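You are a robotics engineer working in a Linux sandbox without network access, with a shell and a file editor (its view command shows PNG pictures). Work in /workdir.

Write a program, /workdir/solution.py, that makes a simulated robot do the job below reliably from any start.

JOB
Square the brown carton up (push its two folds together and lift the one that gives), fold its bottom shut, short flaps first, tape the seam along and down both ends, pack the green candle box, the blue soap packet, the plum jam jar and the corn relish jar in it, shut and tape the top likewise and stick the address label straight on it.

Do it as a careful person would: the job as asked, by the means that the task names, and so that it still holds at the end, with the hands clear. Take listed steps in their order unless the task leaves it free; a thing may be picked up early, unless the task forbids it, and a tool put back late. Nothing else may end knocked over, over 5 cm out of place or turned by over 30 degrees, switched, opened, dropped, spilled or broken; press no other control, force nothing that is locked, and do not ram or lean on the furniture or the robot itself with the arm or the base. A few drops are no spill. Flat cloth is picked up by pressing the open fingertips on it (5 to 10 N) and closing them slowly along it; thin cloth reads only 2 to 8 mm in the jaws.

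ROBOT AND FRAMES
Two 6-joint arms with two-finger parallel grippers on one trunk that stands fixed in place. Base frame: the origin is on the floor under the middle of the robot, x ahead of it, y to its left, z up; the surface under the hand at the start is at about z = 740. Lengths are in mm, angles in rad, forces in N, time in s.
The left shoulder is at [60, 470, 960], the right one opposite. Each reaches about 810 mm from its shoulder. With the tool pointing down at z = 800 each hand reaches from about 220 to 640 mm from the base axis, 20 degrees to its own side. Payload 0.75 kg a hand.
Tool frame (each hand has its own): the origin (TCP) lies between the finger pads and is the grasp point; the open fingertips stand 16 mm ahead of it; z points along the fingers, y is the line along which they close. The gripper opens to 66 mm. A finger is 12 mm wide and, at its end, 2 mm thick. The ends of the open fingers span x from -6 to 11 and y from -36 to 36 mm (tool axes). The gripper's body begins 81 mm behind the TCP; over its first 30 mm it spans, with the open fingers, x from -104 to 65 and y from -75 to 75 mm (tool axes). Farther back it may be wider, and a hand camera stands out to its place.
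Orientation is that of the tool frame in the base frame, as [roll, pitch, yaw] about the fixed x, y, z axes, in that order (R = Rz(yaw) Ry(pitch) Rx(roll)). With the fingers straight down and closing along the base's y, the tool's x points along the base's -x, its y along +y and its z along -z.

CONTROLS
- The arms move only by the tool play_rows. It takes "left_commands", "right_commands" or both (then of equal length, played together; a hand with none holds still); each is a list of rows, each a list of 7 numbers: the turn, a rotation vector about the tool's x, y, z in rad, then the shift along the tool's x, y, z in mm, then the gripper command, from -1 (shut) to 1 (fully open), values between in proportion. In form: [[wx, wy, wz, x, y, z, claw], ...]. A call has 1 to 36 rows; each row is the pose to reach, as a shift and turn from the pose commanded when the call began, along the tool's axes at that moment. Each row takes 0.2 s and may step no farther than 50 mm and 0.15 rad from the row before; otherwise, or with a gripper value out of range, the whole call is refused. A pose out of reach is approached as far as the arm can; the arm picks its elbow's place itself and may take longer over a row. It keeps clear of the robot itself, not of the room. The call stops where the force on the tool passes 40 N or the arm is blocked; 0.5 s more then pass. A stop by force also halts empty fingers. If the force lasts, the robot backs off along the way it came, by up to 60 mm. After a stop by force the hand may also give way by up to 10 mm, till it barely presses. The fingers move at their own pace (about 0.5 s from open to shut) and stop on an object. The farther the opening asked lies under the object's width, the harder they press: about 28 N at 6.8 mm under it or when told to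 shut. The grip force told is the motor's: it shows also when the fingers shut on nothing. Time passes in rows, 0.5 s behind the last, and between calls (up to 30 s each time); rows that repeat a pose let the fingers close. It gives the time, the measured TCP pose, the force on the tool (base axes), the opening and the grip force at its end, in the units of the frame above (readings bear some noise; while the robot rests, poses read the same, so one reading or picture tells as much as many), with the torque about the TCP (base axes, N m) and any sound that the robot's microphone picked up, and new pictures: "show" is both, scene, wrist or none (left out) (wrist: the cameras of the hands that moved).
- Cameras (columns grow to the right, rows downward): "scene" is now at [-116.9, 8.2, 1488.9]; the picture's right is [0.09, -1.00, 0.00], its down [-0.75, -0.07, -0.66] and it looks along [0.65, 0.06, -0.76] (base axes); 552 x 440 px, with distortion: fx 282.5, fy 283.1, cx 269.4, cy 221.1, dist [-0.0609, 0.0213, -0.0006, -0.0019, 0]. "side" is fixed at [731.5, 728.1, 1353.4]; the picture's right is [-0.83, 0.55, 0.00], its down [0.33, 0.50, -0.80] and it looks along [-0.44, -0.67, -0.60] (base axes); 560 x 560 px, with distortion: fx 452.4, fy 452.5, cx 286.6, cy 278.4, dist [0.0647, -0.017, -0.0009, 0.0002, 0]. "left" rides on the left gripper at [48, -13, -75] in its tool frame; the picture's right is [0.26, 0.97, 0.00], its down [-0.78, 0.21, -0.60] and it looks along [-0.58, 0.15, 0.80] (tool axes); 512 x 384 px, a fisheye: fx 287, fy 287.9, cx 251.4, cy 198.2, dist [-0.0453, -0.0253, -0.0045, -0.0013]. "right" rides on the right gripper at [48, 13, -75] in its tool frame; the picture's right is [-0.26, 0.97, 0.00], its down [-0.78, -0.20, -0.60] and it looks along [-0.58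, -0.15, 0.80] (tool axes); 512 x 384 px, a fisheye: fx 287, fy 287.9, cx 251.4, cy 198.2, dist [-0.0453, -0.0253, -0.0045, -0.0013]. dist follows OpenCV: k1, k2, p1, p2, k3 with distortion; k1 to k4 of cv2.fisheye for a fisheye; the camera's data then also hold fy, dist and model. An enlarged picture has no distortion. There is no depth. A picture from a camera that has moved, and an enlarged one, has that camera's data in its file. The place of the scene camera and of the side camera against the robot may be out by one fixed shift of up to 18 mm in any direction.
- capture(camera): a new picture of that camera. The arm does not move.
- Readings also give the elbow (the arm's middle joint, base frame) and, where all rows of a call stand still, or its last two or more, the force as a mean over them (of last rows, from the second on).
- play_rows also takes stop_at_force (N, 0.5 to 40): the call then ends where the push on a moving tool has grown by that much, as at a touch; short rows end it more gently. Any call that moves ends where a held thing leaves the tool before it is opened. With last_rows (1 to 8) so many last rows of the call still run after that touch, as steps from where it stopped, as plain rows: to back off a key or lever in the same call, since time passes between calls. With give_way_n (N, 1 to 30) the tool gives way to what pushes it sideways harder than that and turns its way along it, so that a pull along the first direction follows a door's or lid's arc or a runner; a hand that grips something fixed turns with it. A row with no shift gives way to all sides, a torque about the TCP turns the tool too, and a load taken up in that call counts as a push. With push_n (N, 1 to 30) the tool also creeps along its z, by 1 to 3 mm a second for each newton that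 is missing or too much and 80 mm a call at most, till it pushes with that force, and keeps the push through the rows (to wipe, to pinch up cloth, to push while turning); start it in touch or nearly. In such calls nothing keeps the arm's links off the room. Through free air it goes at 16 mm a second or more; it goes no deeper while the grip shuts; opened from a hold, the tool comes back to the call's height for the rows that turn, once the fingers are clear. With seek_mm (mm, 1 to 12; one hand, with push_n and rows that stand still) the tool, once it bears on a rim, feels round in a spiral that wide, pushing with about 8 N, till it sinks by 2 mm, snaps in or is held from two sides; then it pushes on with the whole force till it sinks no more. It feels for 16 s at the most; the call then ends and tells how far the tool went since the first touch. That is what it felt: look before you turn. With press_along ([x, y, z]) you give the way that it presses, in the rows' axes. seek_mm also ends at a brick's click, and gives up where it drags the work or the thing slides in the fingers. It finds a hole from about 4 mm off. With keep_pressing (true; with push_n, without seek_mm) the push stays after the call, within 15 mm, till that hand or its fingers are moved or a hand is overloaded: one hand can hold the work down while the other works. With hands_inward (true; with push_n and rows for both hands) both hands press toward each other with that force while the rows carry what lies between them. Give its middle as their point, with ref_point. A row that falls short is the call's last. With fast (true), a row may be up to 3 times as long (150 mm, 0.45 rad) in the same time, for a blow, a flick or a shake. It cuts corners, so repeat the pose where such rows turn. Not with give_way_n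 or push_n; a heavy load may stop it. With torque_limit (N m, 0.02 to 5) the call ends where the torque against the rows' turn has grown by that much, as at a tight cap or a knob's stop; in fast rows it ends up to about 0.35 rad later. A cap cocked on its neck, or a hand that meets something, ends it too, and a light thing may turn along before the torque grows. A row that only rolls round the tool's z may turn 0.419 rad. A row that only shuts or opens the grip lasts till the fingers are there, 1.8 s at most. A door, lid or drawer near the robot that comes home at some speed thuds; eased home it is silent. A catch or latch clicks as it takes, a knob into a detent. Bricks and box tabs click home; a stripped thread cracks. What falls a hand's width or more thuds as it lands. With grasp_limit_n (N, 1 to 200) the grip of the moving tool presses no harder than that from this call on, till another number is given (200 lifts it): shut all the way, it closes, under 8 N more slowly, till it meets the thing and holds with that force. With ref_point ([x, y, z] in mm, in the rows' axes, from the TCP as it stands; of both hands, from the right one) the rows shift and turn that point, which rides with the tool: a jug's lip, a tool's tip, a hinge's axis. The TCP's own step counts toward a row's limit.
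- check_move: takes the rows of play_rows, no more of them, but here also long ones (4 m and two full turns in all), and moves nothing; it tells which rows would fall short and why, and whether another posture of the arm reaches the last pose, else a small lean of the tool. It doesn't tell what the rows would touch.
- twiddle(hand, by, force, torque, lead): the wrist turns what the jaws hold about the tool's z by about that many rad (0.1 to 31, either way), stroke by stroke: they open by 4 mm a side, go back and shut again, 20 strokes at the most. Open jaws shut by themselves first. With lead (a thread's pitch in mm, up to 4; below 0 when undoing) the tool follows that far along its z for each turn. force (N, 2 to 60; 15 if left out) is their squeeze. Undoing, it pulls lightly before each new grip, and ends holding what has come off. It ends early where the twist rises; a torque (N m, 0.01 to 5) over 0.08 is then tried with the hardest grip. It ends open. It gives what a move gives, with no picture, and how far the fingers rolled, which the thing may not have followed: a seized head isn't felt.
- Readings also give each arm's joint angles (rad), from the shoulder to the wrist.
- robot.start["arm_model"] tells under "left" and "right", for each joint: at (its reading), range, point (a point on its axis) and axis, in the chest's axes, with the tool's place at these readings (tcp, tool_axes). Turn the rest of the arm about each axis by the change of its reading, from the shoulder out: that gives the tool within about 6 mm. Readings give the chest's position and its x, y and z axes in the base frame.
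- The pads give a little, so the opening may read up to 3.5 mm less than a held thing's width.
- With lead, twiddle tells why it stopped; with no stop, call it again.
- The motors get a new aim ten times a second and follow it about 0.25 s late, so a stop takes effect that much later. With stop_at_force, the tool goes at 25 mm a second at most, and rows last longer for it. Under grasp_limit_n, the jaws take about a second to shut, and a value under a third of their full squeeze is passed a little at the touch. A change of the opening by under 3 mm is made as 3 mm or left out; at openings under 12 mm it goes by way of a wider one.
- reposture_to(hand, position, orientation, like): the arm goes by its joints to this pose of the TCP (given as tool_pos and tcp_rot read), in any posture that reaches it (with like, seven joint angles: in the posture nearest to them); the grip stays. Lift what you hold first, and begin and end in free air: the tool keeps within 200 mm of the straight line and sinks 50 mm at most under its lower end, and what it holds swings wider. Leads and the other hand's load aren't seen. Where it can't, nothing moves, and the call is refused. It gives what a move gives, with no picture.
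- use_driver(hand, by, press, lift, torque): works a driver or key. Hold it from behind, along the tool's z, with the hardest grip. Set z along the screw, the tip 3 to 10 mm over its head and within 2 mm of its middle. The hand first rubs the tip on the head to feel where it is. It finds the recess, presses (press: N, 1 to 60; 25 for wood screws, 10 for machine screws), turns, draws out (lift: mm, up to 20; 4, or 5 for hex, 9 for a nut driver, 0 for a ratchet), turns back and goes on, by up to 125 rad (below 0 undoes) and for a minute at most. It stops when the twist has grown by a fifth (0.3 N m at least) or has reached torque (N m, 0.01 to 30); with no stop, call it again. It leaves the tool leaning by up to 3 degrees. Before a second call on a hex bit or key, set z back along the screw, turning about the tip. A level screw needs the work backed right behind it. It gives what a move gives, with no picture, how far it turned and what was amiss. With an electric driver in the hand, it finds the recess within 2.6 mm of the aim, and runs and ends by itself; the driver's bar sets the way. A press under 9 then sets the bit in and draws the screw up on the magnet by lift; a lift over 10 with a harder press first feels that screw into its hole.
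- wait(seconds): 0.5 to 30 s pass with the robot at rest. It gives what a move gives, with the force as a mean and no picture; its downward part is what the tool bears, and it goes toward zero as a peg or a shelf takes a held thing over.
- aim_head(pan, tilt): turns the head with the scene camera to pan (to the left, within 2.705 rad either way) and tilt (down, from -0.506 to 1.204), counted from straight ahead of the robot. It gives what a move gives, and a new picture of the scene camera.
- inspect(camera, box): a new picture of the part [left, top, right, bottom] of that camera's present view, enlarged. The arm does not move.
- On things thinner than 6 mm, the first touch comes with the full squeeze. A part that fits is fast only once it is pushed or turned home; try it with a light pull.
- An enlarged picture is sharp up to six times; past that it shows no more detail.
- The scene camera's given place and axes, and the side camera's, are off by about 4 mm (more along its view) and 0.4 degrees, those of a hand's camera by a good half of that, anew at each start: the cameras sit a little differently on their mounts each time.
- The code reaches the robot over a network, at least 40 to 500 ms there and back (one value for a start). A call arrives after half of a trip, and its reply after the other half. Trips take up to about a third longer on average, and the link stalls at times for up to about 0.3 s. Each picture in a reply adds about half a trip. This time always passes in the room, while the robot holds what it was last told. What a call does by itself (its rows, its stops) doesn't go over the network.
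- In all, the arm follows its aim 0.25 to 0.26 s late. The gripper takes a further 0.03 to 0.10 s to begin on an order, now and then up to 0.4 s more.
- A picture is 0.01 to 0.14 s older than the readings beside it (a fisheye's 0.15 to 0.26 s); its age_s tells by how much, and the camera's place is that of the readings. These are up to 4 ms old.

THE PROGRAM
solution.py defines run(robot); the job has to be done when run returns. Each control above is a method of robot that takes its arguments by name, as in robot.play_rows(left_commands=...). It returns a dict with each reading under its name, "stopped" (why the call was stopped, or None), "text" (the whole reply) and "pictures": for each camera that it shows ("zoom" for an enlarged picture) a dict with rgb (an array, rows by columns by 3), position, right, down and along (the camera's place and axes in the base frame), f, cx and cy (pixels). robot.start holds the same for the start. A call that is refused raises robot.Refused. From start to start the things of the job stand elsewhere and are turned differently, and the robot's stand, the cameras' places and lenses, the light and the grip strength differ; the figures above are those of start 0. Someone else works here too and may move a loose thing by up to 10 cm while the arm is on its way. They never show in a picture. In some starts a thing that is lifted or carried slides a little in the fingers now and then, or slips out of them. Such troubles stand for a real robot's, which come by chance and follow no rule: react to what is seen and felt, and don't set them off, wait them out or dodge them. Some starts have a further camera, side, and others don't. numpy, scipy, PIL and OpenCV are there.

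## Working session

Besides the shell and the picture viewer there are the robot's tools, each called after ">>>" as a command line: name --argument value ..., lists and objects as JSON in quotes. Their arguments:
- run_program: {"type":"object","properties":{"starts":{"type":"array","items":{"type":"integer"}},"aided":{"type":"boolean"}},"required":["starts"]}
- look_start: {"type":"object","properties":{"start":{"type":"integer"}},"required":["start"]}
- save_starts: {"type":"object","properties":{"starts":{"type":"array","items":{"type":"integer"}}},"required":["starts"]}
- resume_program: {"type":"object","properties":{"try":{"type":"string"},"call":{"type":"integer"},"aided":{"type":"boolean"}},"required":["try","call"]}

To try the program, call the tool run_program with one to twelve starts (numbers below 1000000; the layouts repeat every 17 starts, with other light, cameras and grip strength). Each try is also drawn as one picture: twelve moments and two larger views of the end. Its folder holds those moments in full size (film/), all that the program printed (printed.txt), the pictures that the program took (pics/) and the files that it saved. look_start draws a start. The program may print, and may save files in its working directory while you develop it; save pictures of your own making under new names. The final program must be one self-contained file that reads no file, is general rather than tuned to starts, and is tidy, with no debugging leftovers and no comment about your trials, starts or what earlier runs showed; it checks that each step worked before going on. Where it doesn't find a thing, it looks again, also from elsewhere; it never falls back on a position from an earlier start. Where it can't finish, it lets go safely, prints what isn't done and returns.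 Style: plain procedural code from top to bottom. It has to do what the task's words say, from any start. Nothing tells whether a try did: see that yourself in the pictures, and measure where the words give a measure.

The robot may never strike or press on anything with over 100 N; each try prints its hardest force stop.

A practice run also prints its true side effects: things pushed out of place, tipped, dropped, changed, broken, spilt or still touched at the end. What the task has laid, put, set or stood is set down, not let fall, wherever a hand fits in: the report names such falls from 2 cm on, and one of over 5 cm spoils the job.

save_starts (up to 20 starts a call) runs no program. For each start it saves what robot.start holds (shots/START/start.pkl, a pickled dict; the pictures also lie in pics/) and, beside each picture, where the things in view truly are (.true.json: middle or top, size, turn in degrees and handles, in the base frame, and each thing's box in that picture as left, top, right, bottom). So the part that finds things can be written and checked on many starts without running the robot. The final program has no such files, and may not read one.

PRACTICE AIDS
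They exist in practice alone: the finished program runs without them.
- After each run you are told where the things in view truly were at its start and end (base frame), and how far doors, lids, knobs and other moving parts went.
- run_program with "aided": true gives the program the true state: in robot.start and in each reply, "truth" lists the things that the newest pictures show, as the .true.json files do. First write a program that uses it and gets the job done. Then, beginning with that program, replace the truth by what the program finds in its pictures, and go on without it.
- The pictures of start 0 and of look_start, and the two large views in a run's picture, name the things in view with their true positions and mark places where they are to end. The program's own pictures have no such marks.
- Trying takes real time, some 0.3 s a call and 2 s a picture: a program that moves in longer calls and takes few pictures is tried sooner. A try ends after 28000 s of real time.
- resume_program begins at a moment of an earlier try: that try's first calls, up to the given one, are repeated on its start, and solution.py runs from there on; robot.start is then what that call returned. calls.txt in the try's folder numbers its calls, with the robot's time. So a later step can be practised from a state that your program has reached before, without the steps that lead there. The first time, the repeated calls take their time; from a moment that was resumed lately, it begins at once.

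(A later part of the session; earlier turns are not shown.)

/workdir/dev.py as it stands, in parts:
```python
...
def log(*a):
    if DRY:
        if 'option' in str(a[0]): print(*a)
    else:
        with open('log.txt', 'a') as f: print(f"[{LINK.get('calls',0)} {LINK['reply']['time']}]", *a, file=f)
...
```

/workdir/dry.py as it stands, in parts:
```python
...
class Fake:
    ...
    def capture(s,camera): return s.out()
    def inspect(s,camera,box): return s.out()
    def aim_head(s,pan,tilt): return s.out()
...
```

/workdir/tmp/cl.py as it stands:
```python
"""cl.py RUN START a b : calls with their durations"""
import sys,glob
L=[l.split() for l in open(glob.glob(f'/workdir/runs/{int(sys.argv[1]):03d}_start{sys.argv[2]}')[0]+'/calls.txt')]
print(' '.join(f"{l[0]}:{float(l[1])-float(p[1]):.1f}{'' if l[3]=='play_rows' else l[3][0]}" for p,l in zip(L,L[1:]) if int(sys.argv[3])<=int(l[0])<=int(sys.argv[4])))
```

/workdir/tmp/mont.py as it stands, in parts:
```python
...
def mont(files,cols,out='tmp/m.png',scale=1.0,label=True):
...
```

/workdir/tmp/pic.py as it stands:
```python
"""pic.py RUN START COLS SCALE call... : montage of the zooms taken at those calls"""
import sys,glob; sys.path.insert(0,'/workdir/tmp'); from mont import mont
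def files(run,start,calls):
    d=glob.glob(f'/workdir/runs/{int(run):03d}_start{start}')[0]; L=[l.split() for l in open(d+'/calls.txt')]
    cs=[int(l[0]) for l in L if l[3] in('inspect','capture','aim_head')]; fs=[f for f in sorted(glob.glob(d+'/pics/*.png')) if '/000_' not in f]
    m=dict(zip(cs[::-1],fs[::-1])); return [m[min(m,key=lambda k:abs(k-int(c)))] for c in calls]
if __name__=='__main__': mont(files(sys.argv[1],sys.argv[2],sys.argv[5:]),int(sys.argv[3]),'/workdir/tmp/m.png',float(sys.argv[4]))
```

>>> run_program --starts '[203]' --aided true

```text
start 203: the program ran to its end; ended at 259 s after 144 calls; force stops 0; side effects: none; picture: runs/138_start203/film.png
truly, at the start (base frame, mm): brown carton middle [359.0, 124.0, 742.0], turned -88.0 degrees; green candle box middle [450.0, 439.0, 760.0], turned -88.0 degrees; brown carton inside top [315.0, 122.0, 828.0], turned -88.0 degrees; blue soap packet middle [396.0, 326.0, 755.0], turned 16.0 degrees; plum jam jar middle [299.0, 486.0, 773.0], turned -104.0 degrees; corn relish jar middle [288.0, 373.0, 773.0], turned 111.0 degrees; address label middle [448.0, -246.0, 815.0], turned -77.0 degrees; brown carton back wall middle [365.0, -46.0, 752.0], turned to 178.0 degrees (shut 90.0, open 0.0); brown carton back bottom flap middle [272.0, -49.0, 752.0], turned to 0.0 degrees (shut 90.0, open 0.0); brown carton back top flap middle [459.0, -42.0, 752.0], turned to 0.0 degrees (shut 90.0, open 0.0); brown carton left wall middle [358.0, 159.0, 749.0], turned to 2.0 degrees (shut 90.0, open 0.0); brown carton front bottom flap middle [266.0, 121.0, 742.0], turned to 0.0 degrees (shut 90.0, open 0.0); brown carton front top flap middle [453.0, 127.0, 742.0], turned to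 0.0 degrees (shut 90.0, open 0.0); brown carton left bottom flap middle [268.0, 156.0, 749.0], turned to 0.0 degrees (shut 90.0, open 0.0); brown carton left top flap middle [448.0, 162.0, 749.0], turned to 0.0 degrees (shut 90.0, open 0.0); label feeder middle [474.0, -240.0, 777.0], turned -77.0 degrees
truly, at the end (base frame, mm): brown carton middle [306.0, 76.0, 876.0], turned -146.0 degrees; green candle box middle [450.0, 439.0, 760.0], turned -88.0 degrees; brown carton inside top [355.0, 4.0, 921.0], turned -146.0 degrees; blue soap packet middle [396.0, 326.0, 755.0], turned 16.0 degrees; plum jam jar middle [299.0, 486.0, 773.0], turned -104.0 degrees; corn relish jar middle [288.0, 373.0, 773.0], turned 111.0 degrees; address label middle [448.0, -246.0, 815.0], turned -77.0 degrees; brown carton back bottom flap middle [405.0, -71.0, 970.0], turned to -5.1 degrees (shut 90.0, open 0.0); brown carton right bottom flap middle [254.0, -65.0, 966.0], turned to 0.0 degrees (shut 90.0, open 0.0); brown carton back wall middle [403.0, -68.0, 876.0], turned to 90.5 degrees (shut 90.0, open 0.0); brown carton front bottom flap middle [307.0, 75.0, 970.0], turned to 0.8 degrees (shut 90.0, open 0.0); brown carton left bottom flap middle [455.0, 72.0, 966.0], turned to -0.0 degrees (shut 90.0, open 0.0); brown carton right wall middle [254.0, -65.0, 876.0], turned to 89.5 degrees (shut 90.0, open 0.0); brown carton left wall middle [455.0, 72.0, 876.0], turned to 89.5 degrees (shut 90.0, open 0.0); brown carton back top flap middle [403.0, -68.0, 783.0], turned to 0.0 degrees (shut 90.0, open 0.0); brown carton right top flap middle [254.0, -65.0, 787.0], turned to 0.0 degrees (shut 90.0, open 0.0)
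truly, parts that move: brown carton back wall turns from 90 (shut) to 0 (open) degrees: 178 at the start, 45 to 178 on the way, 90.5 at the end; brown carton back bottom flap turns from 90 (shut) to 0 (open) degrees: 0 at the start, -19 to 0 on the way, -5.1 at the end; brown carton back top flap turns from 90 (shut) to 0 (open) degrees: 0 at the start, 0 to 0 on the way, 0 at the end; brown carton left wall turns from 90 (shut) to 0 (open) degrees: 2 at the start, 2 to 135 on the way, 89.5 at the end; brown carton front bottom flap turns from 90 (shut) to 0 (open) degrees: 0 at the start, 0 to 0.8 on the way, 0.8 at the end; brown carton front top flap turns from 90 (shut) to 0 (open) degrees: 0 at the start, 0 to 0.1 on the way, 0.1 at the end; brown carton left bottom flap turns from 90 (shut) to 0 (open) degrees: 0 at the start, 0 to 0 on the way, -0 at the end; brown carton left top flap turns from 90 (shut) to 0 (open) degrees: 0 at the start, 0 to 0 on the way, -0 at the end
open_carton: the carton is not to be seen
done 257.2
```

```bash
cd /workdir && export OMP_NUM_THREADS=1 && sed -n '/===== open_carton/,$p' runs/138_start203/log.txt | cut -c1-200; python3 tmp/cl.py 138 203 51 144; sed -n '/^def feel/,/^def bear/p;/^def lag/,/^def push/p' core.py
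```

```text
[51 107.6] ===== open_carton
[51 107.6]    open_carton right option 7/8 margin 0.27 q4 0.55 elbow 1.17 {}
[51 107.6]    open_carton left option 19/54 margin 0.59 q4 0.54 elbow 1.74 {}
[51 107.6]    open_carton right option 1/2 margin 0.27 q4 0.55 elbow 1.46 {}
[51 107.6] ===== free_carton()
[51 107.6]    free_carton right option 7/8 margin 0.27 q4 0.55 elbow 1.17 {}
[51 107.6]    free_carton left option 19/54 margin 0.59 q4 0.54 elbow 1.74 {}
[51 107.6]    free_carton right option 1/2 margin 0.27 q4 0.55 elbow 1.46 {}
[51 107.6]    free_carton right option 0/1 margin 0.25 q4 0.52 elbow 1.66 {}
[51 107.6]    free_carton right option 7/8 margin 0.27 q4 0.55 elbow 1.17 {}
[51 107.6]    free_carton left option 19/54 margin 0.59 q4 0.54 elbow 1.74 {}
[51 107.6]    free_carton right option 1/2 margin 0.27 q4 0.55 elbow 1.46 {}
[51 107.6] ===== square_up()
[51 107.6]    square_up right option 7/8 margin 0.27 q4 0.55 elbow 1.17 {}
[51 107.6]    square_up left option 19/54 margin 0.59 q4 0.54 elbow 1.74 {}
[51 107.6]    square_up right option 1/2 margin 0.27 q4 0.55 elbow 1.46 {}
[51 107.6]    square_up left option 0/1 margin 0.59 q4 0.54 elbow 1.74 {}
[52 115.8]    square_up right option 0/1 margin 0.27 q4 0.55 elbow 1.35 {}
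[55 125.3] look [361.  37.] yaw 92 wall 2 m 0.90 err [-1. -2.  0.  0.] 
[68 138.4] touch 0.4 -9.5
[80 150.3] squeezed at 7.6 l: e=[ 0.7  0.  -0.3] F=[-3. 21. -1.] gap=0/25N r: e=[1.1 0.9 0.7] F=[ -2. -23.  -0.] gap=57/9N
[82 154.1] lifted -9.7 l: e=[ 0.2  0.1 -0.3] F=[-1. 17. -1.] gap=0/24N r: e=[4.7 2.8 9. ] F=[  0. -16.   4.] gap=56/5N
[83 154.1]    true [367.  67.] yaw 92 wall 31 tilt=1 z=740 
[84 156.1] arc l: e=[ 1.1 -0.  -1. ] F=[ 2.  8. -6.] gap=0/25N r: e=[4.7 2.6 9.6] F=[ -2. -12.   6.] gap=55/3N
[85 157.9] arc l: e=[-0.3 -0.1 -1.5] F=[-3.  7. -0.] gap=0/25N r: e=[ 4.6  2.5 10. ] F=[4. 2. 2.] gap=54/1N
[86 159.7] arc l: e=[ 0.   1.7 -2.8] F=[-4.  4. -0.] gap=0/25N r: e=[4.7 0.2 8.8] F=[4. 4. 2.] gap=54/1N
[89 165.4] caged l: e=[ 2.   3.4 -3.8] F=[-3.  7.  4.] gap=0/25N r: e=[ 3.4 -3.6  0.6] F=[-1. -4.  6.] gap=66/0N
[90 165.4]    true [368.  -4.] yaw 91 wall 115 tilt=2 z=740 
[101 180.6] bent l: e=[-0.1 -0.6  0.7] F=[ 0. -0. -3.] gap=0/25N r: e=[ -3.9  -9.5 -25.6] F=[-0.  0.  3.] gap=66/0N
[102 180.6]    true [362.   6.] yaw 91 wall 135 
[105 184.4] bent l: e=[-0.1 -0.6  0.7] F=[ 1. -0. -3.] gap=0/25N r: e=[ 3.5 -5.7 -2.6] F=[-3. -7. 11.] gap=66/0N
[106 184.4]    true [367.  42.] yaw 92 wall 135 
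[108 186.9] look [366.  10.] yaw 93 wall 114 m 0.64 err [-2. -3.  1. -1.] 
[108 186.9] ===== stand_up()
[108 186.9]    stand_up left option 1/12 margin 0.85 q4 0.83 elbow 1.36 {}
[110 192.3] look [367.  10.] yaw 93 wall 113 m 0.48 err [-1. -2.  1. -2.] 
[111 192.3] look [369.  10.] yaw 92 wall 113 m 0.39 err [ 1. -2.  0. -2.] 
[112 192.3] look [369.  11.] yaw 93 wall 113 m 0.40 err [ 1. -2.  1. -2.] 
[112 192.3] TROUBLE the carton is not to be seen open_carton:1440 g:2653 stand_up:1396 approach:543 look_at_carton:1047
[119 212.2]    marks [9022. 5049. 5873. 6306. 9056. 8942.]
[120 212.2] look [370. -37.] yaw 92 wall 105 m 0.68 err [  3. -48.  -0.  -9.] 
[121 212.2]    saw tape [585. 487. -95.] m 0.77 err [-0. -3.  0.]
[121 212.2]    saw candle [448. 437. -92.] m 0.70 err [-2. -2. -4.]
[121 212.2]    saw soap [396. 324.  19.] m 0.65 err [-0. -2.  3.]
[121 212.2]    saw jam [294. 481.   0.] m 0.56 err [-5. -5.  0.]
[121 212.2]    saw relish [283. 368.  -0.] m 0.83 err [-5. -5.  0.]
[121 212.2] ===== stand_up()
[121 212.2]    stand_up left option 1/12 margin 0.77 q4 0.90 elbow 1.19 {}
[123 219.2] look [371. -38.] yaw 92 wall 104 m 0.59 err [  3. -19.  -0.  11.] 
[125 222.1] left holds l: e=[-1.4 -4.8 12.9] F=[ 1. -3. 21.] gap=0/25N r: e=[-4.6 -6.1 -0.8] F=[ 4. -0.  2.] gap=66/0N
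[127 223.6] look [369. -28.] yaw 90 wall 90 m 0.69 err [ 1. -6. -2. -0.] 
[127 223.6]    stand_up right option 1/36 margin 0.76 q4 0.68 elbow 1.12 {}
[130 233.8] look [362. -26.] yaw 93 wall 90 m 0.78 err [-7. -4.  1.  0.] 
[134 239.3] pinched l: e=[-1.2 -5.  12.9] F=[ 0. -6. 18.] gap=0/25N r: e=[ 0.3 -0.7  0.7] F=[ 0.  1. -6.] gap=3/33N
[139 253.2]    true [353.   3.] yaw 34 wall 90 bbf=-5
[139 253.2] down l: e=[-1.  -0.6  0.4] F=[4. 0. 1.] gap=0/25N r: e=[ 2.7 -0.4 13.2] F=[2. 2. 5.] gap=2/33N
[142 257.2] look [349.   1.] yaw 34 wall 91 m 0.86 err [-5. -3.  0.  2.] bbf=-5
[142 257.2] ===== end
[142 257.2] END
[143 257.2]    true [354.   4.] yaw 34 wall 90 bbf=-5
[144 257.2]    true [354.   4.] yaw 34 wall 90 bbf=-5
51:0.3i 52:5.8 53:4.9 54:4.6 55:0.2i 56:1.1 57:0.9 58:1.0 59:1.4 60:0.9 61:0.9 62:0.9 63:1.0 64:0.9 65:0.9 66:1.0 67:0.9 68:1.1 69:1.2 70:1.1 71:1.1 72:0.9 73:1.0 74:0.9 75:1.0 76:0.9 77:0.9 78:0.9 79:1.0 80:1.0 81:2.2 82:1.6 83:0.2i 84:1.8 85:1.8 86:1.8 87:1.3 88:1.5 89:2.9 90:0.3i 91:1.4 92:4.5 93:0.9 94:1.0 95:1.5 96:0.9 97:1.0 98:0.9 99:0.9 100:1.0 101:0.9 102:0.2i 103:1.6 104:1.0 105:1.0 106:0.2i 107:2.3 108:0.3i 109:5.1 110:0.2i 111:0.4i 112:0.7i 113:1.6 114:1.6 115:1.3 116:1.5 117:7.9 118:4.7 119:0.3i 120:0.9i 121:0.4i 122:5.4 123:0.2i 124:1.2 125:1.5 126:1.5 127:0.2i 128:5.5 129:4.5 130:0.3i 131:1.2 132:0.9 133:1.6 134:1.5 135:1.7 136:5.4 137:5.1 138:1.7 139:0.2i 140:2.3 141:1.5 142:0.2i 143:0.7i 144:0.3i
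def lag(hand, direction):
    """How far the hand stays behind its aim: a measure of how hard it presses."""
    return (aim(hand)[0] - pose(hand)[0]) @ direction


def push(hand, direction):
def feel(directions, reach, step=3.0):
    """Step along {hand: direction} until each hand meets something; say whether they did."""
    def effort(hand):
        return np.array([lag(hand, directions[hand]) / 3.5, push(hand, directions[hand]) / 7])

    least = {h: effort(h) for h in directions}
    for _ in range(int(reach / step)):
        play({h: [shifted(aim(h), step * directions[h])] for h in least})
        least = {h: np.minimum(e, effort(h)) for h, e in least.items()}
        for hand in [h for h, e in least.items() if (effort(h) - e).sum() > 1.5]:
            del least[hand]
            rest(hand)
        if not least:
            break
    return not least


def bear(hand, force, direction=-Z):
```

```bash
cd /workdir && export OMP_NUM_THREADS=1 && python3 - <<'E'
import glob,re,numpy as np
rows=[]
for f in sorted(glob.glob('runs/*/log.txt')):
    n=int(f.split('/')[1][:3])
    if n<95: continue
    L=open(f).read().split('\n')
    for i,l in enumerate(L):
        if '] lifted' in l:
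            seg=L[i:i+14]
            def ez(l):
                m=re.search(r'r: e=\[([^\]]*)\] F=\[([^\]]*)\]',l); return [float(x) for x in m.group(1).split()],[float(x) for x in m.group(2).split()]
            arcs=[ez(s)[0][2] for s in seg if '] arc' in s]
            cg=[ez(s) for s in seg if '] caged' in s]
            if len(arcs)<3: continue
            t=[s for s in L[max(0,i-3):i] if 'touch' in s]; sq=[s for s in L[max(0,i-3):i] if 'squeezed' in s]
            walls=re.findall(r'true .* wall (\d+)','\n'.join(seg))
            calls=[int(s[1:].split()[0]) for s in seg if '] arc' in s or '] caged' in s]
            rows.append((arcs[2],f.split('/')[1],t[0].split('touch')[1] if t else '',ez(sq[0])[0][2] if sq else None,ez(l)[0][2],arcs[:3],[c[0][2] for c in cg],walls,calls[3]-calls[2] if len(calls)>3 else None))
rows.sort()
print(len(rows),np.percentile([r[0] for r in rows],[0,5,25,50,75,95,100]))
for r in rows[:6]+rows[-16:]: print(*r[1:])
E
grep -l "did not open" runs/*/printed.txt | tail -20
```

```text
113 [5.   5.76 6.7  7.3  7.9  9.   9.5 ]
116_start134  -0.4 -7.3 -0.5 9.3 [11.7, 9.5, 5.0] [6.8] ['32', '96', '115', '135'] 4
097_start75  0.4 -8.6 0.1 8.2 [8.5, 6.5, 5.1] [6.1] ['31', '95', '112', '135'] 4
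107_start206  -0.3 -10.0 -0.2 4.0 [7.4, 7.2, 5.2] [5.6] ['30', '95', '114', '135'] 3
106_start104  0.0 -8.7 0.8 8.7 [9.2, 8.4, 5.4] [6.5] ['32', '95', '115', '135'] 3
097_start72  0.5 -9.0 0.1 8.3 [8.3, 7.4, 5.7] [7.0] ['31', '95', '115', '135'] 3
119_start140  0.3 -8.0 1.3 8.7 [10.0, 8.3, 5.7] [-1.9] ['31', '114', '134', '135'] 3
102_start94  -2.6 -9.8 0.1 3.3 [7.8, 9.6, 8.3] [8.8] ['29', '95', '115', '135'] 2
109_start230  -0.4 -10.1 0.6 4.6 [6.4, 9.0, 8.3] [8.1] ['30', '96', '115', '135'] 3
107_start205  0.7 -8.3 0.2 10.3 [9.2, 10.6, 8.4] [34.6] ['32', '100', '112', '135'] 5
107_start107  -0.1 -10.4 0.3 4.6 [8.7, 8.7, 8.6] [9.3] ['29', '95', '114', '135'] 2
112_start129  -1.2 -10.2 1.4 5.0 [7.7, 9.7, 8.6] [9.5] ['29', '95', '114', '135'] 2
109_start223  0.5 -9.6 -0.2 5.8 [7.9, 10.2, 8.8] [9.4] ['30', '95', '115', '135'] 3
138_start203  0.4 -9.5 0.7 9.0 [9.6, 10.0, 8.8] [0.6] ['31', '115', '135', '135'] 3
112_start120  -0.6 -9.6 -0.3 7.2 [10.3, 10.1, 8.9] [10.1] ['30', '95', '113', '135'] 3
116_start141  -0.2 -10.7 0.7 6.4 [10.5, 10.4, 8.9] [9.6] ['30', '95', '114', '135'] 4
102_start90  1.5 -9.7 -0.1 2.7 [8.0, 9.2, 9.0] [9.7] ['29', '96', '114', '135'] 2
107_start208  -0.4 -8.1 0.5 11.2 [11.3, 12.0, 9.0] [11.1] ['32', '95', '113', '135'] 2
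107_start213  -2.1 -10.4 0.3 3.9 [9.0, 8.5, 9.0] [-23.1] ['30', '33'] 8
117_start128  -1.0 -10.3 1.4 6.9 [10.0, 10.1, 9.0] [-3.6] ['30', '117', '134', '135'] 5
117_start126  1.1 -8.3 0.2 9.0 [10.7, 10.2, 9.1] [8.0] ['31', '99', '115', '135'] 3
106_start112  -1.1 -9.5 0.8 8.0 [9.7, 11.2, 9.2] [9.1] ['30', '97', '115', '135'] 2
107_start211  0.4 -9.2 -0.1 8.1 [11.1, 10.0, 9.5] [8.0] ['30', '54', '32', '19'] 3
runs/066_start5/printed.txt
runs/068_start1/printed.txt
runs/068_start11/printed.txt
runs/077_start1/printed.txt
runs/077_start7/printed.txt
runs/090_start17/printed.txt
runs/097_start83/printed.txt
runs/107_start211/printed.txt
runs/116_start144/printed.txt
runs/137_start203/printed.txt
```

```bash
cd /workdir && cat > solution.py <<'E'
def run(robot):
    s = robot.start
    for h in ('left', 'right'): print(h, s[h + '_tool_pos'], s[h + '_contact_force'], s[h + '_finger_gap'])
    r = robot.inspect(camera='scene', box=[190, 150, 350, 290])
    for t in r.get('truth', []):
        if t['name'] in ('brown carton left wall', 'brown carton back wall', 'brown carton'): print(t['name'], t.get('now'), t.get('centre'), t.get('tilt'), t.get('yaw'))
    robot.capture(camera='right')
    try: robot.inspect(camera='side', box=[120, 100, 440, 420])
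    except Exception as e: print(e)
    robot.aim_head(pan=2.0, tilt=0)
E
```

```text
(no output)
```

>>> resume_program --try "137_start203" --call 85 --aided true

```text
start 203: the program ran to its end; ended at 164 s after 4 calls; force stops 0; side effects: farm carton back is still touched; farm carton left is still touched; farm carton left bottom is still touched; picture: runs/139_start203/film.png
truly, at the start (base frame, mm): brown carton middle [359.0, 124.0, 742.0], turned -88.0 degrees; green candle box middle [450.0, 439.0, 760.0], turned -88.0 degrees; brown carton inside top [315.0, 122.0, 828.0], turned -88.0 degrees; blue soap packet middle [396.0, 326.0, 755.0], turned 16.0 degrees; plum jam jar middle [299.0, 486.0, 773.0], turned -104.0 degrees; corn relish jar middle [288.0, 373.0, 773.0], turned 111.0 degrees; address label middle [448.0, -246.0, 815.0], turned -77.0 degrees; brown carton back wall middle [365.0, -46.0, 752.0], turned to 178.0 degrees (shut 90.0, open 0.0); brown carton back bottom flap middle [272.0, -49.0, 752.0], turned to 0.0 degrees (shut 90.0, open 0.0); brown carton back top flap middle [459.0, -42.0, 752.0], turned to 0.0 degrees (shut 90.0, open 0.0); brown carton left wall middle [358.0, 159.0, 749.0], turned to 2.0 degrees (shut 90.0, open 0.0); brown carton front bottom flap middle [266.0, 121.0, 742.0], turned to 0.0 degrees (shut 90.0, open 0.0); brown carton front top flap middle [453.0, 127.0, 742.0], turned to 0.0 degrees (shut 90.0, open 0.0); brown carton left bottom flap middle [268.0, 156.0, 749.0], turned to 0.0 degrees (shut 90.0, open 0.0); brown carton left top flap middle [448.0, 162.0, 749.0], turned to 0.0 degrees (shut 90.0, open 0.0); label feeder middle [474.0, -240.0, 777.0], turned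 -77.0 degrees
truly, at the end (base frame, mm): brown carton middle [369.0, 3.0, 742.0], turned -89.0 degrees; green candle box middle [450.0, 439.0, 760.0], turned -88.0 degrees; brown carton inside top [324.0, 2.0, 828.0], turned -89.0 degrees; blue soap packet middle [396.0, 326.0, 755.0], turned 16.0 degrees; plum jam jar middle [299.0, 486.0, 773.0], turned -104.0 degrees; corn relish jar middle [288.0, 373.0, 773.0], turned 111.0 degrees; address label middle [448.0, -246.0, 815.0], turned -77.0 degrees; brown carton left wall middle [367.0, 124.0, 829.0], turned to 89.2 degrees (shut 90.0, open 0.0); brown carton left bottom flap middle [277.0, 122.0, 829.0], turned to -0.1 degrees (shut 90.0, open 0.0); brown carton back wall middle [369.0, 1.0, 915.0], turned to 90.8 degrees (shut 90.0, open 0.0); brown carton back bottom flap middle [275.0, -1.0, 915.0], turned to 0.0 degrees (shut 90.0, open 0.0); brown carton right wall middle [371.0, -120.0, 829.0], turned to 89.2 degrees (shut 90.0, open 0.0); brown carton right bottom flap middle [281.0, -121.0, 828.0], turned to -0.0 degrees (shut 90.0, open 0.0); brown carton front bottom flap middle [275.0, 2.0, 742.0], turned to 0.0 degrees (shut 90.0, open 0.0); brown carton left top flap middle [457.0, 125.0, 829.0], turned to -0.0 degrees (shut 90.0, open 0.0); brown carton back top flap middle [463.0, 3.0, 915.0], turned to 0.0 degrees (shut 90.0, open 0.0)
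truly, parts that move: brown carton back wall turns from 90 (shut) to 0 (open) degrees: 178 at the start, 89.8 to 178 on the way, 90.8 at the end; brown carton back bottom flap turns from 90 (shut) to 0 (open) degrees: 0 at the start, 0 to 0 on the way, 0 at the end; brown carton back top flap turns from 90 (shut) to 0 (open) degrees: 0 at the start, 0 to 0 on the way, 0 at the end; brown carton left wall turns from 90 (shut) to 0 (open) degrees: 2 at the start, 2 to 90.2 on the way, 89.2 at the end; brown carton front bottom flap turns from 90 (shut) to 0 (open) degrees: 0 at the start, 0 to 0 on the way, 0 at the end; brown carton front top flap turns from 90 (shut) to 0 (open) degrees: 0 at the start, 0 to 0.1 on the way, 0.1 at the end; brown carton left bottom flap turns from 90 (shut) to 0 (open) degrees: 0 at the start, -0.1 to 0 on the way, -0.1 at the end; brown carton left top flap turns from 90 (shut) to 0 (open) degrees: 0 at the start, 0 to 0 on the way, -0 at the end
left [318.6, 141.7, 754.5] [-3.3, 3.7, 1.2] 0.0
right [329.8, -98.4, 933.2] [-4.2, -6.1, 13.5] 43.7
brown carton None [369.0, 3.0, 742.0] 0 -89.0
brown carton left wall 89.2 [367.0, 124.0, 829.0] None None
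brown carton back wall 90.8 [369.0, 1.0, 915.0] None None
```

>>> resume_program --try "137_start203" --call 87 --aided true

```text
start 203: the program ran to its end; ended at 169 s after 4 calls; force stops 0; side effects: farm carton back is still touched; farm carton left is still touched; picture: runs/140_start203/film.png
truly, at the start (base frame, mm): brown carton middle [359.0, 124.0, 742.0], turned -88.0 degrees; green candle box middle [450.0, 439.0, 760.0], turned -88.0 degrees; brown carton inside top [315.0, 122.0, 828.0], turned -88.0 degrees; blue soap packet middle [396.0, 326.0, 755.0], turned 16.0 degrees; plum jam jar middle [299.0, 486.0, 773.0], turned -104.0 degrees; corn relish jar middle [288.0, 373.0, 773.0], turned 111.0 degrees; address label middle [448.0, -246.0, 815.0], turned -77.0 degrees; brown carton back wall middle [365.0, -46.0, 752.0], turned to 178.0 degrees (shut 90.0, open 0.0); brown carton back bottom flap middle [272.0, -49.0, 752.0], turned to 0.0 degrees (shut 90.0, open 0.0); brown carton back top flap middle [459.0, -42.0, 752.0], turned to 0.0 degrees (shut 90.0, open 0.0); brown carton left wall middle [358.0, 159.0, 749.0], turned to 2.0 degrees (shut 90.0, open 0.0); brown carton front bottom flap middle [266.0, 121.0, 742.0], turned to 0.0 degrees (shut 90.0, open 0.0); brown carton front top flap middle [453.0, 127.0, 742.0], turned to 0.0 degrees (shut 90.0, open 0.0); brown carton left bottom flap middle [268.0, 156.0, 749.0], turned to 0.0 degrees (shut 90.0, open 0.0); brown carton left top flap middle [448.0, 162.0, 749.0], turned to 0.0 degrees (shut 90.0, open 0.0); label feeder middle [474.0, -240.0, 777.0], turned -77.0 degrees
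truly, at the end (base frame, mm): brown carton middle [368.0, 6.0, 743.0], turned -88.0 degrees; green candle box middle [450.0, 439.0, 760.0], turned -88.0 degrees; blue soap packet middle [396.0, 326.0, 755.0], turned 16.0 degrees; plum jam jar middle [299.0, 486.0, 773.0], turned -104.0 degrees; corn relish jar middle [288.0, 373.0, 773.0], turned 111.0 degrees; address label middle [448.0, -246.0, 815.0], turned -77.0 degrees; brown carton back wall middle [369.0, -112.0, 869.0], turned to 134.3 degrees (shut 90.0, open 0.0); brown carton back bottom flap middle [275.0, -116.0, 866.0], turned to 0.0 degrees (shut 90.0, open 0.0); brown carton left wall middle [363.0, 68.0, 807.0], turned to 45.7 degrees (shut 90.0, open 0.0); brown carton left bottom flap middle [273.0, 65.0, 805.0], turned to -0.1 degrees (shut 90.0, open 0.0); brown carton back top flap middle [463.0, -108.0, 872.0], turned to -0.3 degrees (shut 90.0, open 0.0); brown carton right bottom flap middle [284.0, -178.0, 802.0], turned to -0.0 degrees (shut 90.0, open 0.0); brown carton front bottom flap middle [274.0, 2.0, 742.0], turned to 1.7 degrees (shut 90.0, open 0.0); brown carton left top flap middle [453.0, 72.0, 810.0], turned to 0.0 degrees (shut 90.0, open 0.0); brown carton right top flap middle [463.0, -169.0, 809.0], turned to 2.9 degrees (shut 90.0, open 0.0); brown carton front top flap middle [461.0, 10.0, 746.0], turned to 0.1 degrees (shut 90.0, open 0.0)
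truly, parts that move: brown carton back wall turns from 90 (shut) to 0 (open) degrees: 178 at the start, 90.8 to 178 on the way, 134.3 at the end; brown carton back bottom flap turns from 90 (shut) to 0 (open) degrees: 0 at the start, 0 to 0 on the way, 0 at the end; brown carton back top flap turns from 90 (shut) to 0 (open) degrees: 0 at the start, -0.3 to 0 on the way, -0.3 at the end; brown carton left wall turns from 90 (shut) to 0 (open) degrees: 2 at the start, 2 to 89.2 on the way, 45.7 at the end; brown carton front bottom flap turns from 90 (shut) to 0 (open) degrees: 0 at the start, 0 to 1.7 on the way, 1.7 at the end; brown carton front top flap turns from 90 (shut) to 0 (open) degrees: 0 at the start, 0 to 0.1 on the way, 0.1 at the end; brown carton left bottom flap turns from 90 (shut) to 0 (open) degrees: 0 at the start, -0.1 to 0 on the way, -0.1 at the end; brown carton left top flap turns from 90 (shut) to 0 (open) degrees: 0 at the start, 0 to 0 on the way, 0 at the end
left [319.6, 140.7, 755.3] [-3.5, 3.2, 1.7] 0.0
right [328.8, -88.2, 900.7] [-3.4, -5.3, 1.2] 65.8
brown carton None [368.0, 6.0, 743.0] 2 -88.0
brown carton back wall 134.3 [369.0, -112.0, 869.0] None None
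brown carton left wall 45.7 [363.0, 68.0, 807.0] None None
```

```bash
cd /workdir && cp final_137.py solution.py; ls runs/139_start203/pics runs/140_start203/pics | grep png | tr '\n' ' '; python3 - <<'E'
import sys,glob; sys.path.insert(0,'tmp'); from mont import mont
fs=[]
for r in (139,140):
    a=sorted(glob.glob(f'runs/{r}_start203/pics/*.png')); fs+=[f for f in a if 'zoom' in f or 'right' in f][-3:]
print(fs); mont(fs,3,'tmp/m.png',0.9)
E
```

```text
108_zoom.png 109_right.png 110_zoom.png 111_scene.png 111_zoom.png 112_right.png 113_zoom.png 114_scene.png ['runs/139_start203/pics/108_zoom.png', 'runs/139_start203/pics/109_right.png', 'runs/139_start203/pics/110_zoom.png', 'runs/140_start203/pics/111_zoom.png', 'runs/140_start203/pics/112_right.png', 'runs/140_start203/pics/113_zoom.png']
```

View /workdir/tmp/m.png

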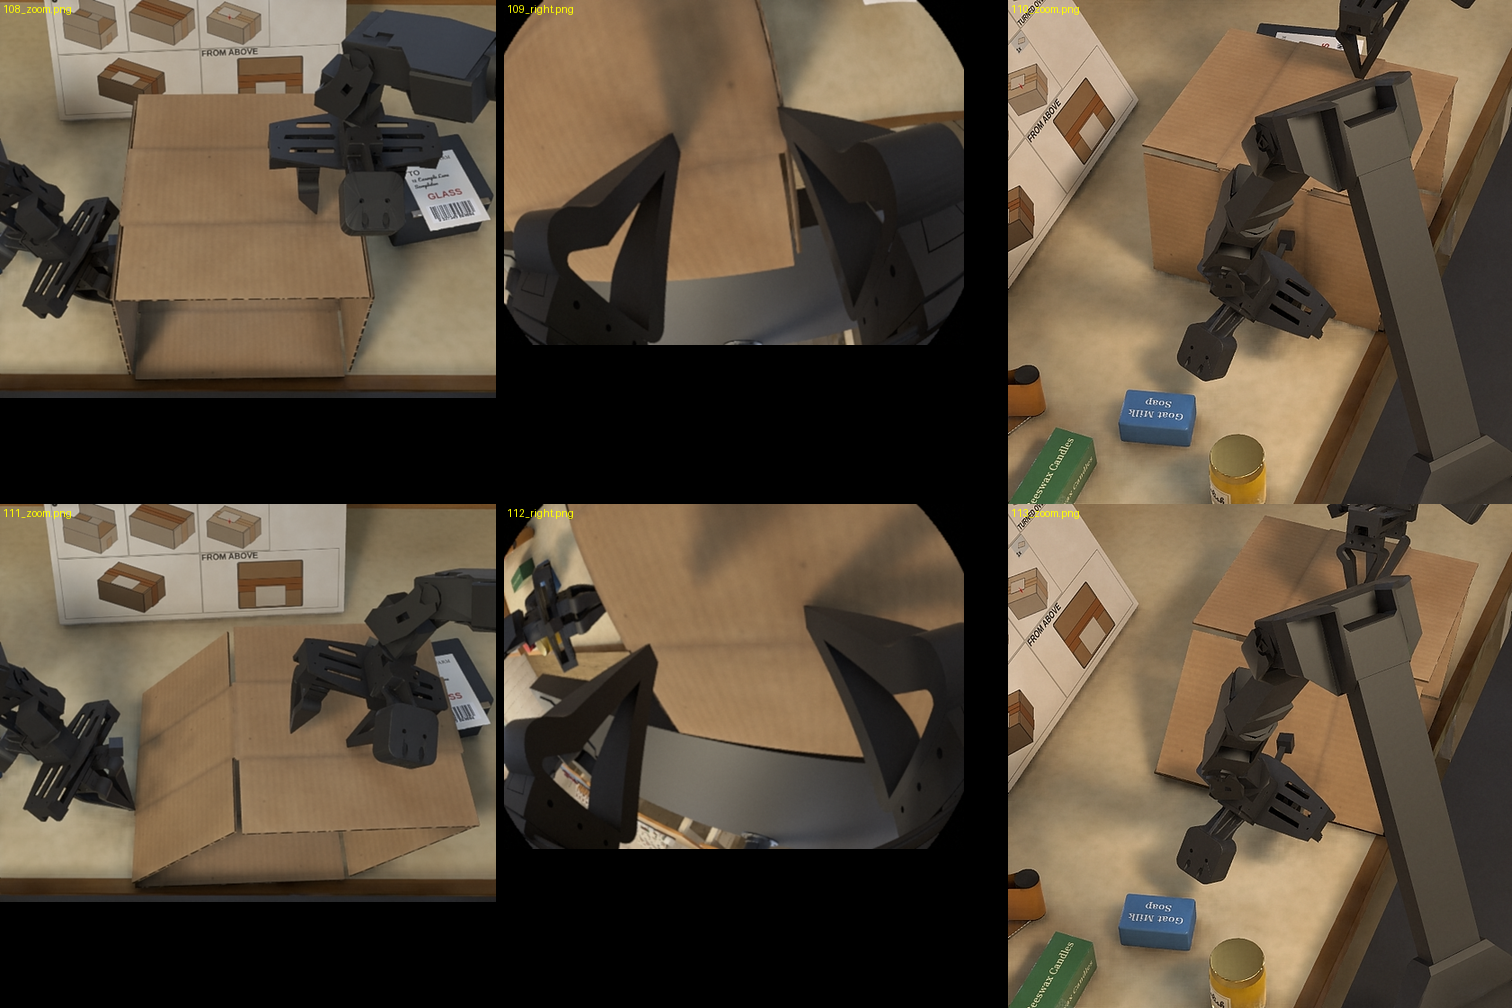

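```bash
cd /workdir && export OMP_NUM_THREADS=1 && python3 - <<'E'
from PIL import Image
M=Image.new('RGB',(1530,800))
for k,s in enumerate((189,196,199,200,201,202)):
    M.paste(Image.open(f'runs/137_start{s}/film.png').crop((65,600,575,1000)),(k%3*510,k//3*400))
M.save('tmp/m.png')
E
awk '$1>560 && $4!="play_rows"{printf "%s:%s%s ", $1,$2,substr($4,1,1)}' runs/137_start196/calls.txt; echo; cat work5.py
```

```text
564:1095.5i 579:1131.4i 587:1159.2w 588:1159.4c 591:1170.7i 592:1171.2i 594:1178.4i 600:1195.1w 601:1195.4c 614:1222.2i 616:1224.0i 618:1225.6i 626:1238.3i 628:1239.7i 631:1242.3i 650:1267.9i 652:1275.0i 659:1287.2i 661:1289.8i 667:1295.7i 683:1332.7i 691:1360.8w 692:1361.0c 695:1372.5i 696:1373.0i 698:1380.1i 704:1396.8w 705:1397.1c 719:1425.1i 724:1429.4i 730:1440.3i 732:1441.7i 736:1445.4i 754:1470.0i 756:1477.1i 761:1486.8i 763:1489.3i 769:1495.1i 784:1530.3i 792:1557.4w 793:1557.7c 796:1569.1i 799:1575.0i 810:1596.4i 811:1596.8i 814:1608.0i 822:1622.1i 846:1658.0i 847:1658.5i 


# ------------------------------------------------------------ the whole job

def draw_gun_clear():
    """Flaps that no tape holds yet spring up, so from the near end the gun goes round the carton."""
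    position, R = pose('left')
    (a, b, c), (u, n) = where(position + R @ WORLD['hold'][0]), box_axes()
    if where(position)[0] < -100 and b < 100:
        roll(on_near_wall(-152, min(c, 30)), *WAY_TO_NEAR_END[::-1], step=15)
    else:
        nudge('left', (c < 3 and a > 110) * max(0, 150 - a) * u)
        nudge('left', (a > 130) * max(0, 130 - b) * n)
        nudge('left', max(0, 50 - c) * Z)


def set_down():
    """Put what the left hand holds back where it was taken."""
    if not WORLD['held'] or gap('left') < 12:
        return
    name, keys = WORLD['held']
    if name in GOODS:
        nudge('left', max(0, keys[1][0][2] + 200 - aim('left')[0][2]) * Z)
        travel('left', choose('left', [keys[:2]])[1], 0)
        lower_to(shifted(keys[1], Z, 0))
        let_go(keys[1][2])
    else:
        draw_gun_clear()
        put_gun_back()
    set_thing(name, [*WORLD['things'][name][0][:2], WORLD['things'][name][1]])


def give_up_load():
    """What cannot be put back is lowered until something bears it."""
    if WORLD['held']:
        name, WORLD['held'], ARM['left']['load'] = WORLD['held'][0], None, None
        set_thing(name, [*WORLD['things'][name][0][:2], WORLD['things'][name][1]])
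        if gap('left') > 12:
            feel({'left': -Z}, 400, 5)


def back_off(hand):
    if aim(hand)[2] == 0 and gap(hand) > 1:
        jaws(hand, min(OPEN, gap(hand) + 25))
    withdraw(hand, 30, step=10)
    nudge(hand, 50 * Z, step=15)


def stand_back():
    """After a mishap, put the load back, stop pressing, let go of all but the label and take the hands clear."""
    do_if_possible((set_down,))
    ease(*HANDS)
    if WORLD['label']:
        do_if_possible((back_off, 'left'), (raise_label,), (park, 'left'))
    else:
        do_if_possible((back_off, 'right'), (set_down,), (set_down,), (give_up_load,), (back_off, 'left'),
                       (park, 'right'), (park, 'left'))


def look_again():
    """Find the carton, in any of the states that a mishap may have left it in, and the loose things."""
    yaws = range(-45, 46, 15)
    set_box(**likeliest(zoom(WORLD['blocks']['carton'][0], 400), [{}, *WORLD['doubts']], yaws))
    look_at_carton(yaws, reach=200, hands_free=True)
    if WORLD['taped'] != 'upright':
        look_at_goods()


def attempt(step, *arguments):
    """Each step can be begun again from what the cameras show."""
    WORLD['doubts'] = []
    for mishaps in range(6):
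        try:
            if mishaps and 'station' in WORLD:
                look_again()
                if WORLD['box']['state'] != 'lying' and min(WORLD['box']['folds']) > 30 and not WORLD['label']:
                    do_if_possible((push_into_place,))
            return step(*arguments)
        except Exception as trouble:
            print(f'{step.__name__}: {trouble}'); log_trouble(trouble)
            stand_back()
    raise Trouble('given up')


def seal():
    """Shut the long flaps and tape them, unless that is done; tape over what is left bare."""
    if WORLD['taped'] != WORLD['box']['state']:
        if WORLD['box']['folds'][0] < 0:
            shut_top()
        else:
            fold_long_flaps()
        tape_seam()
    for passes in range(3):
        bare = bare_places()
        if not bare.any():
            return
        if bare.mean() > 0.6:
            WORLD['taped'] = None
        if passes == 2 or not WORLD['taped']:
            raise Trouble('the tape does not cover the seam and both ends')
        look_at_goods()
        do_if_possible((push_into_place,))
        hold_taped_seam()
        tape_seam()


def check_gun():
    look_at_goods()
    straighten_gun()


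def turn_top_up():
    if bottom_is_up():
        set_box(state='standing', folds=[90, 92, 90, 92])
        clear_goods()
        if yaw_of(WORLD['box']['u']) > 39:
            turn_to(STATION_YAW)
        turn_over()
        if bottom_is_up():
            raise Trouble('the carton has not turned over')
    set_box(state='upright', folds=[0, 0, 0, 0])
    look_at_carton()


JOB = {'finding the things': [(survey,), (calibrate,)],
       'squaring the carton up': [(open_carton,)],
       'shutting and taping the bottom': [(fold_bottom_short_flaps,), (turn_for_taping,), (seal,), (check_gun,)],
       'turning the carton over': [(turn_top_up,), (turn_for_taping,), (spread_flaps,)],
       **{f'packing the {name}': [(pack, name)] for name in PLACES},
       'shutting and taping the top': [(seal,)],
       'sticking the label on': [(lay_label,), (let_label_go,), (press_label,)],
       'putting the tape gun back': [(check_gun,)]}


def run(robot):
    connect(robot)
    WORLD.update(blocks={}, things={}, held=None, label=None, taped=None)
    for done, steps in enumerate(JOB.values()):
        try:
            for step in steps:
                attempt(*step)
        except Trouble:
            if WORLD['label']:
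                do_if_possible((feel, {'right': -Z}, 210, 5), (let_label_go,))
            print('Not done:', ', '.join(list(JOB)[done:]))
            return
    print('The carton is packed, taped and labelled.')
```

View /workdir/tmp/m.png

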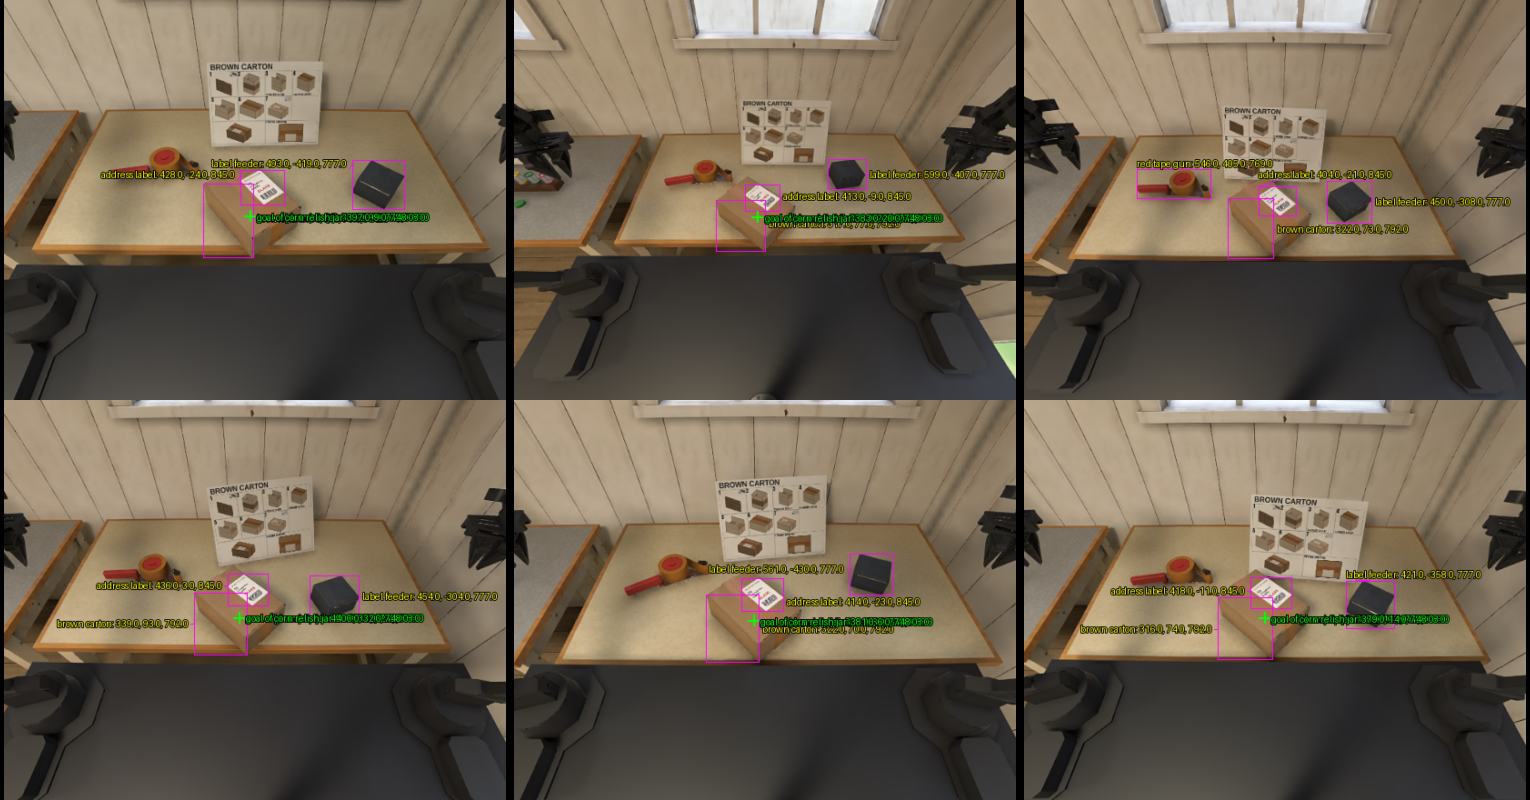

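```bash
cd /workdir && export OMP_NUM_THREADS=1 && python3 tmp/pic.py 137 196 4 0.8 564 579 588 591 667 683 692 695 769 784 793 796; sed -n '/^def bare_places/,/^def [a-z_]*(/p' work*.py | head -70; grep -n "^def " work2.py work3.py | tr '\n' ' ' | sed 's/work[23].py://g'
```

```text
def bare_places():
    """The head looks at the seam and the near end, the left hand at the far end."""
    u, n = box_axes()
    tab = np.array([(LONG / 2 + CARD, c) for c in (-10, -21, -32)])
    far_end = view_from_hand('left', at(LONG / 2, 0, -20), -u - 0.7 * n - 0.8 * Z, 220)
    park('right')
    return np.r_[is_bare(look_at_carton(), [*tab * [-1, 1], *[(a, 1) for a in SEAM]]),
                 is_bare(far_end, tab)]


def bottom_is_up():
19:def gun_axes(yaw, dip, roll): 23:def gun_key(roller, G): 30:def taping_key(a, b, c, dip, twist=0, swing=0): 37:def raising_keys(centre, yaw, toward, draw): 56:def grip(name, options, width, skip=('arm',)): 75:def straighten_gun(): 99:def take_gun(): 119:def pried(): 124:def look_at_held_gun(): 152:def roll(*places, step=8): 161:def aim_gun(*place): 173:def on_seam(a, c): 177:def press_roller(a, force): 190:def tab_end(): 195:def bring_gun(): 208:def on_near_wall(a, c, twist=0): 212:def tape_near_end(): 233:def tape_along(): 247:def tape_far_end(): 285:def lowering_keys(): 293:def put_gun_back(): 306:def is_bare(picture, places): 318:def bare_places(): 328:def bottom_is_up(): 334:def tape_seam(): 11:def flipping_keys(hand, aside, yaw, way, lead, swing, flip): 30:def turning_keys(side, yaw, swing, flip): 38:def turn_to(yaw): 47:def pushing_keys(azimuth, way, swing, lean, flip): 53:def push_into_place(): 69:def turn_over(): 108:def spreading_keys(side, swing, flip): 116:def spread_flaps(): 127:def grip_on(name, yaw, pitch): 133:def grips_on(name, pitch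): 138:def take(name, options): 147:def lower_to(key): 154:def let_go(opening): 159:def room_at(name, point, low_keys): 168:def free_place(name, low_keys): 186:def set_aside(name, low_keys): 205:def clear_goods(): 215:def draw_open_carton(middle, yaw): 240:def free_grips(name, least): 249:def fetch_out(name): 259:def packing_keys(name, pitch, offset): 271:def pack(name): 
```

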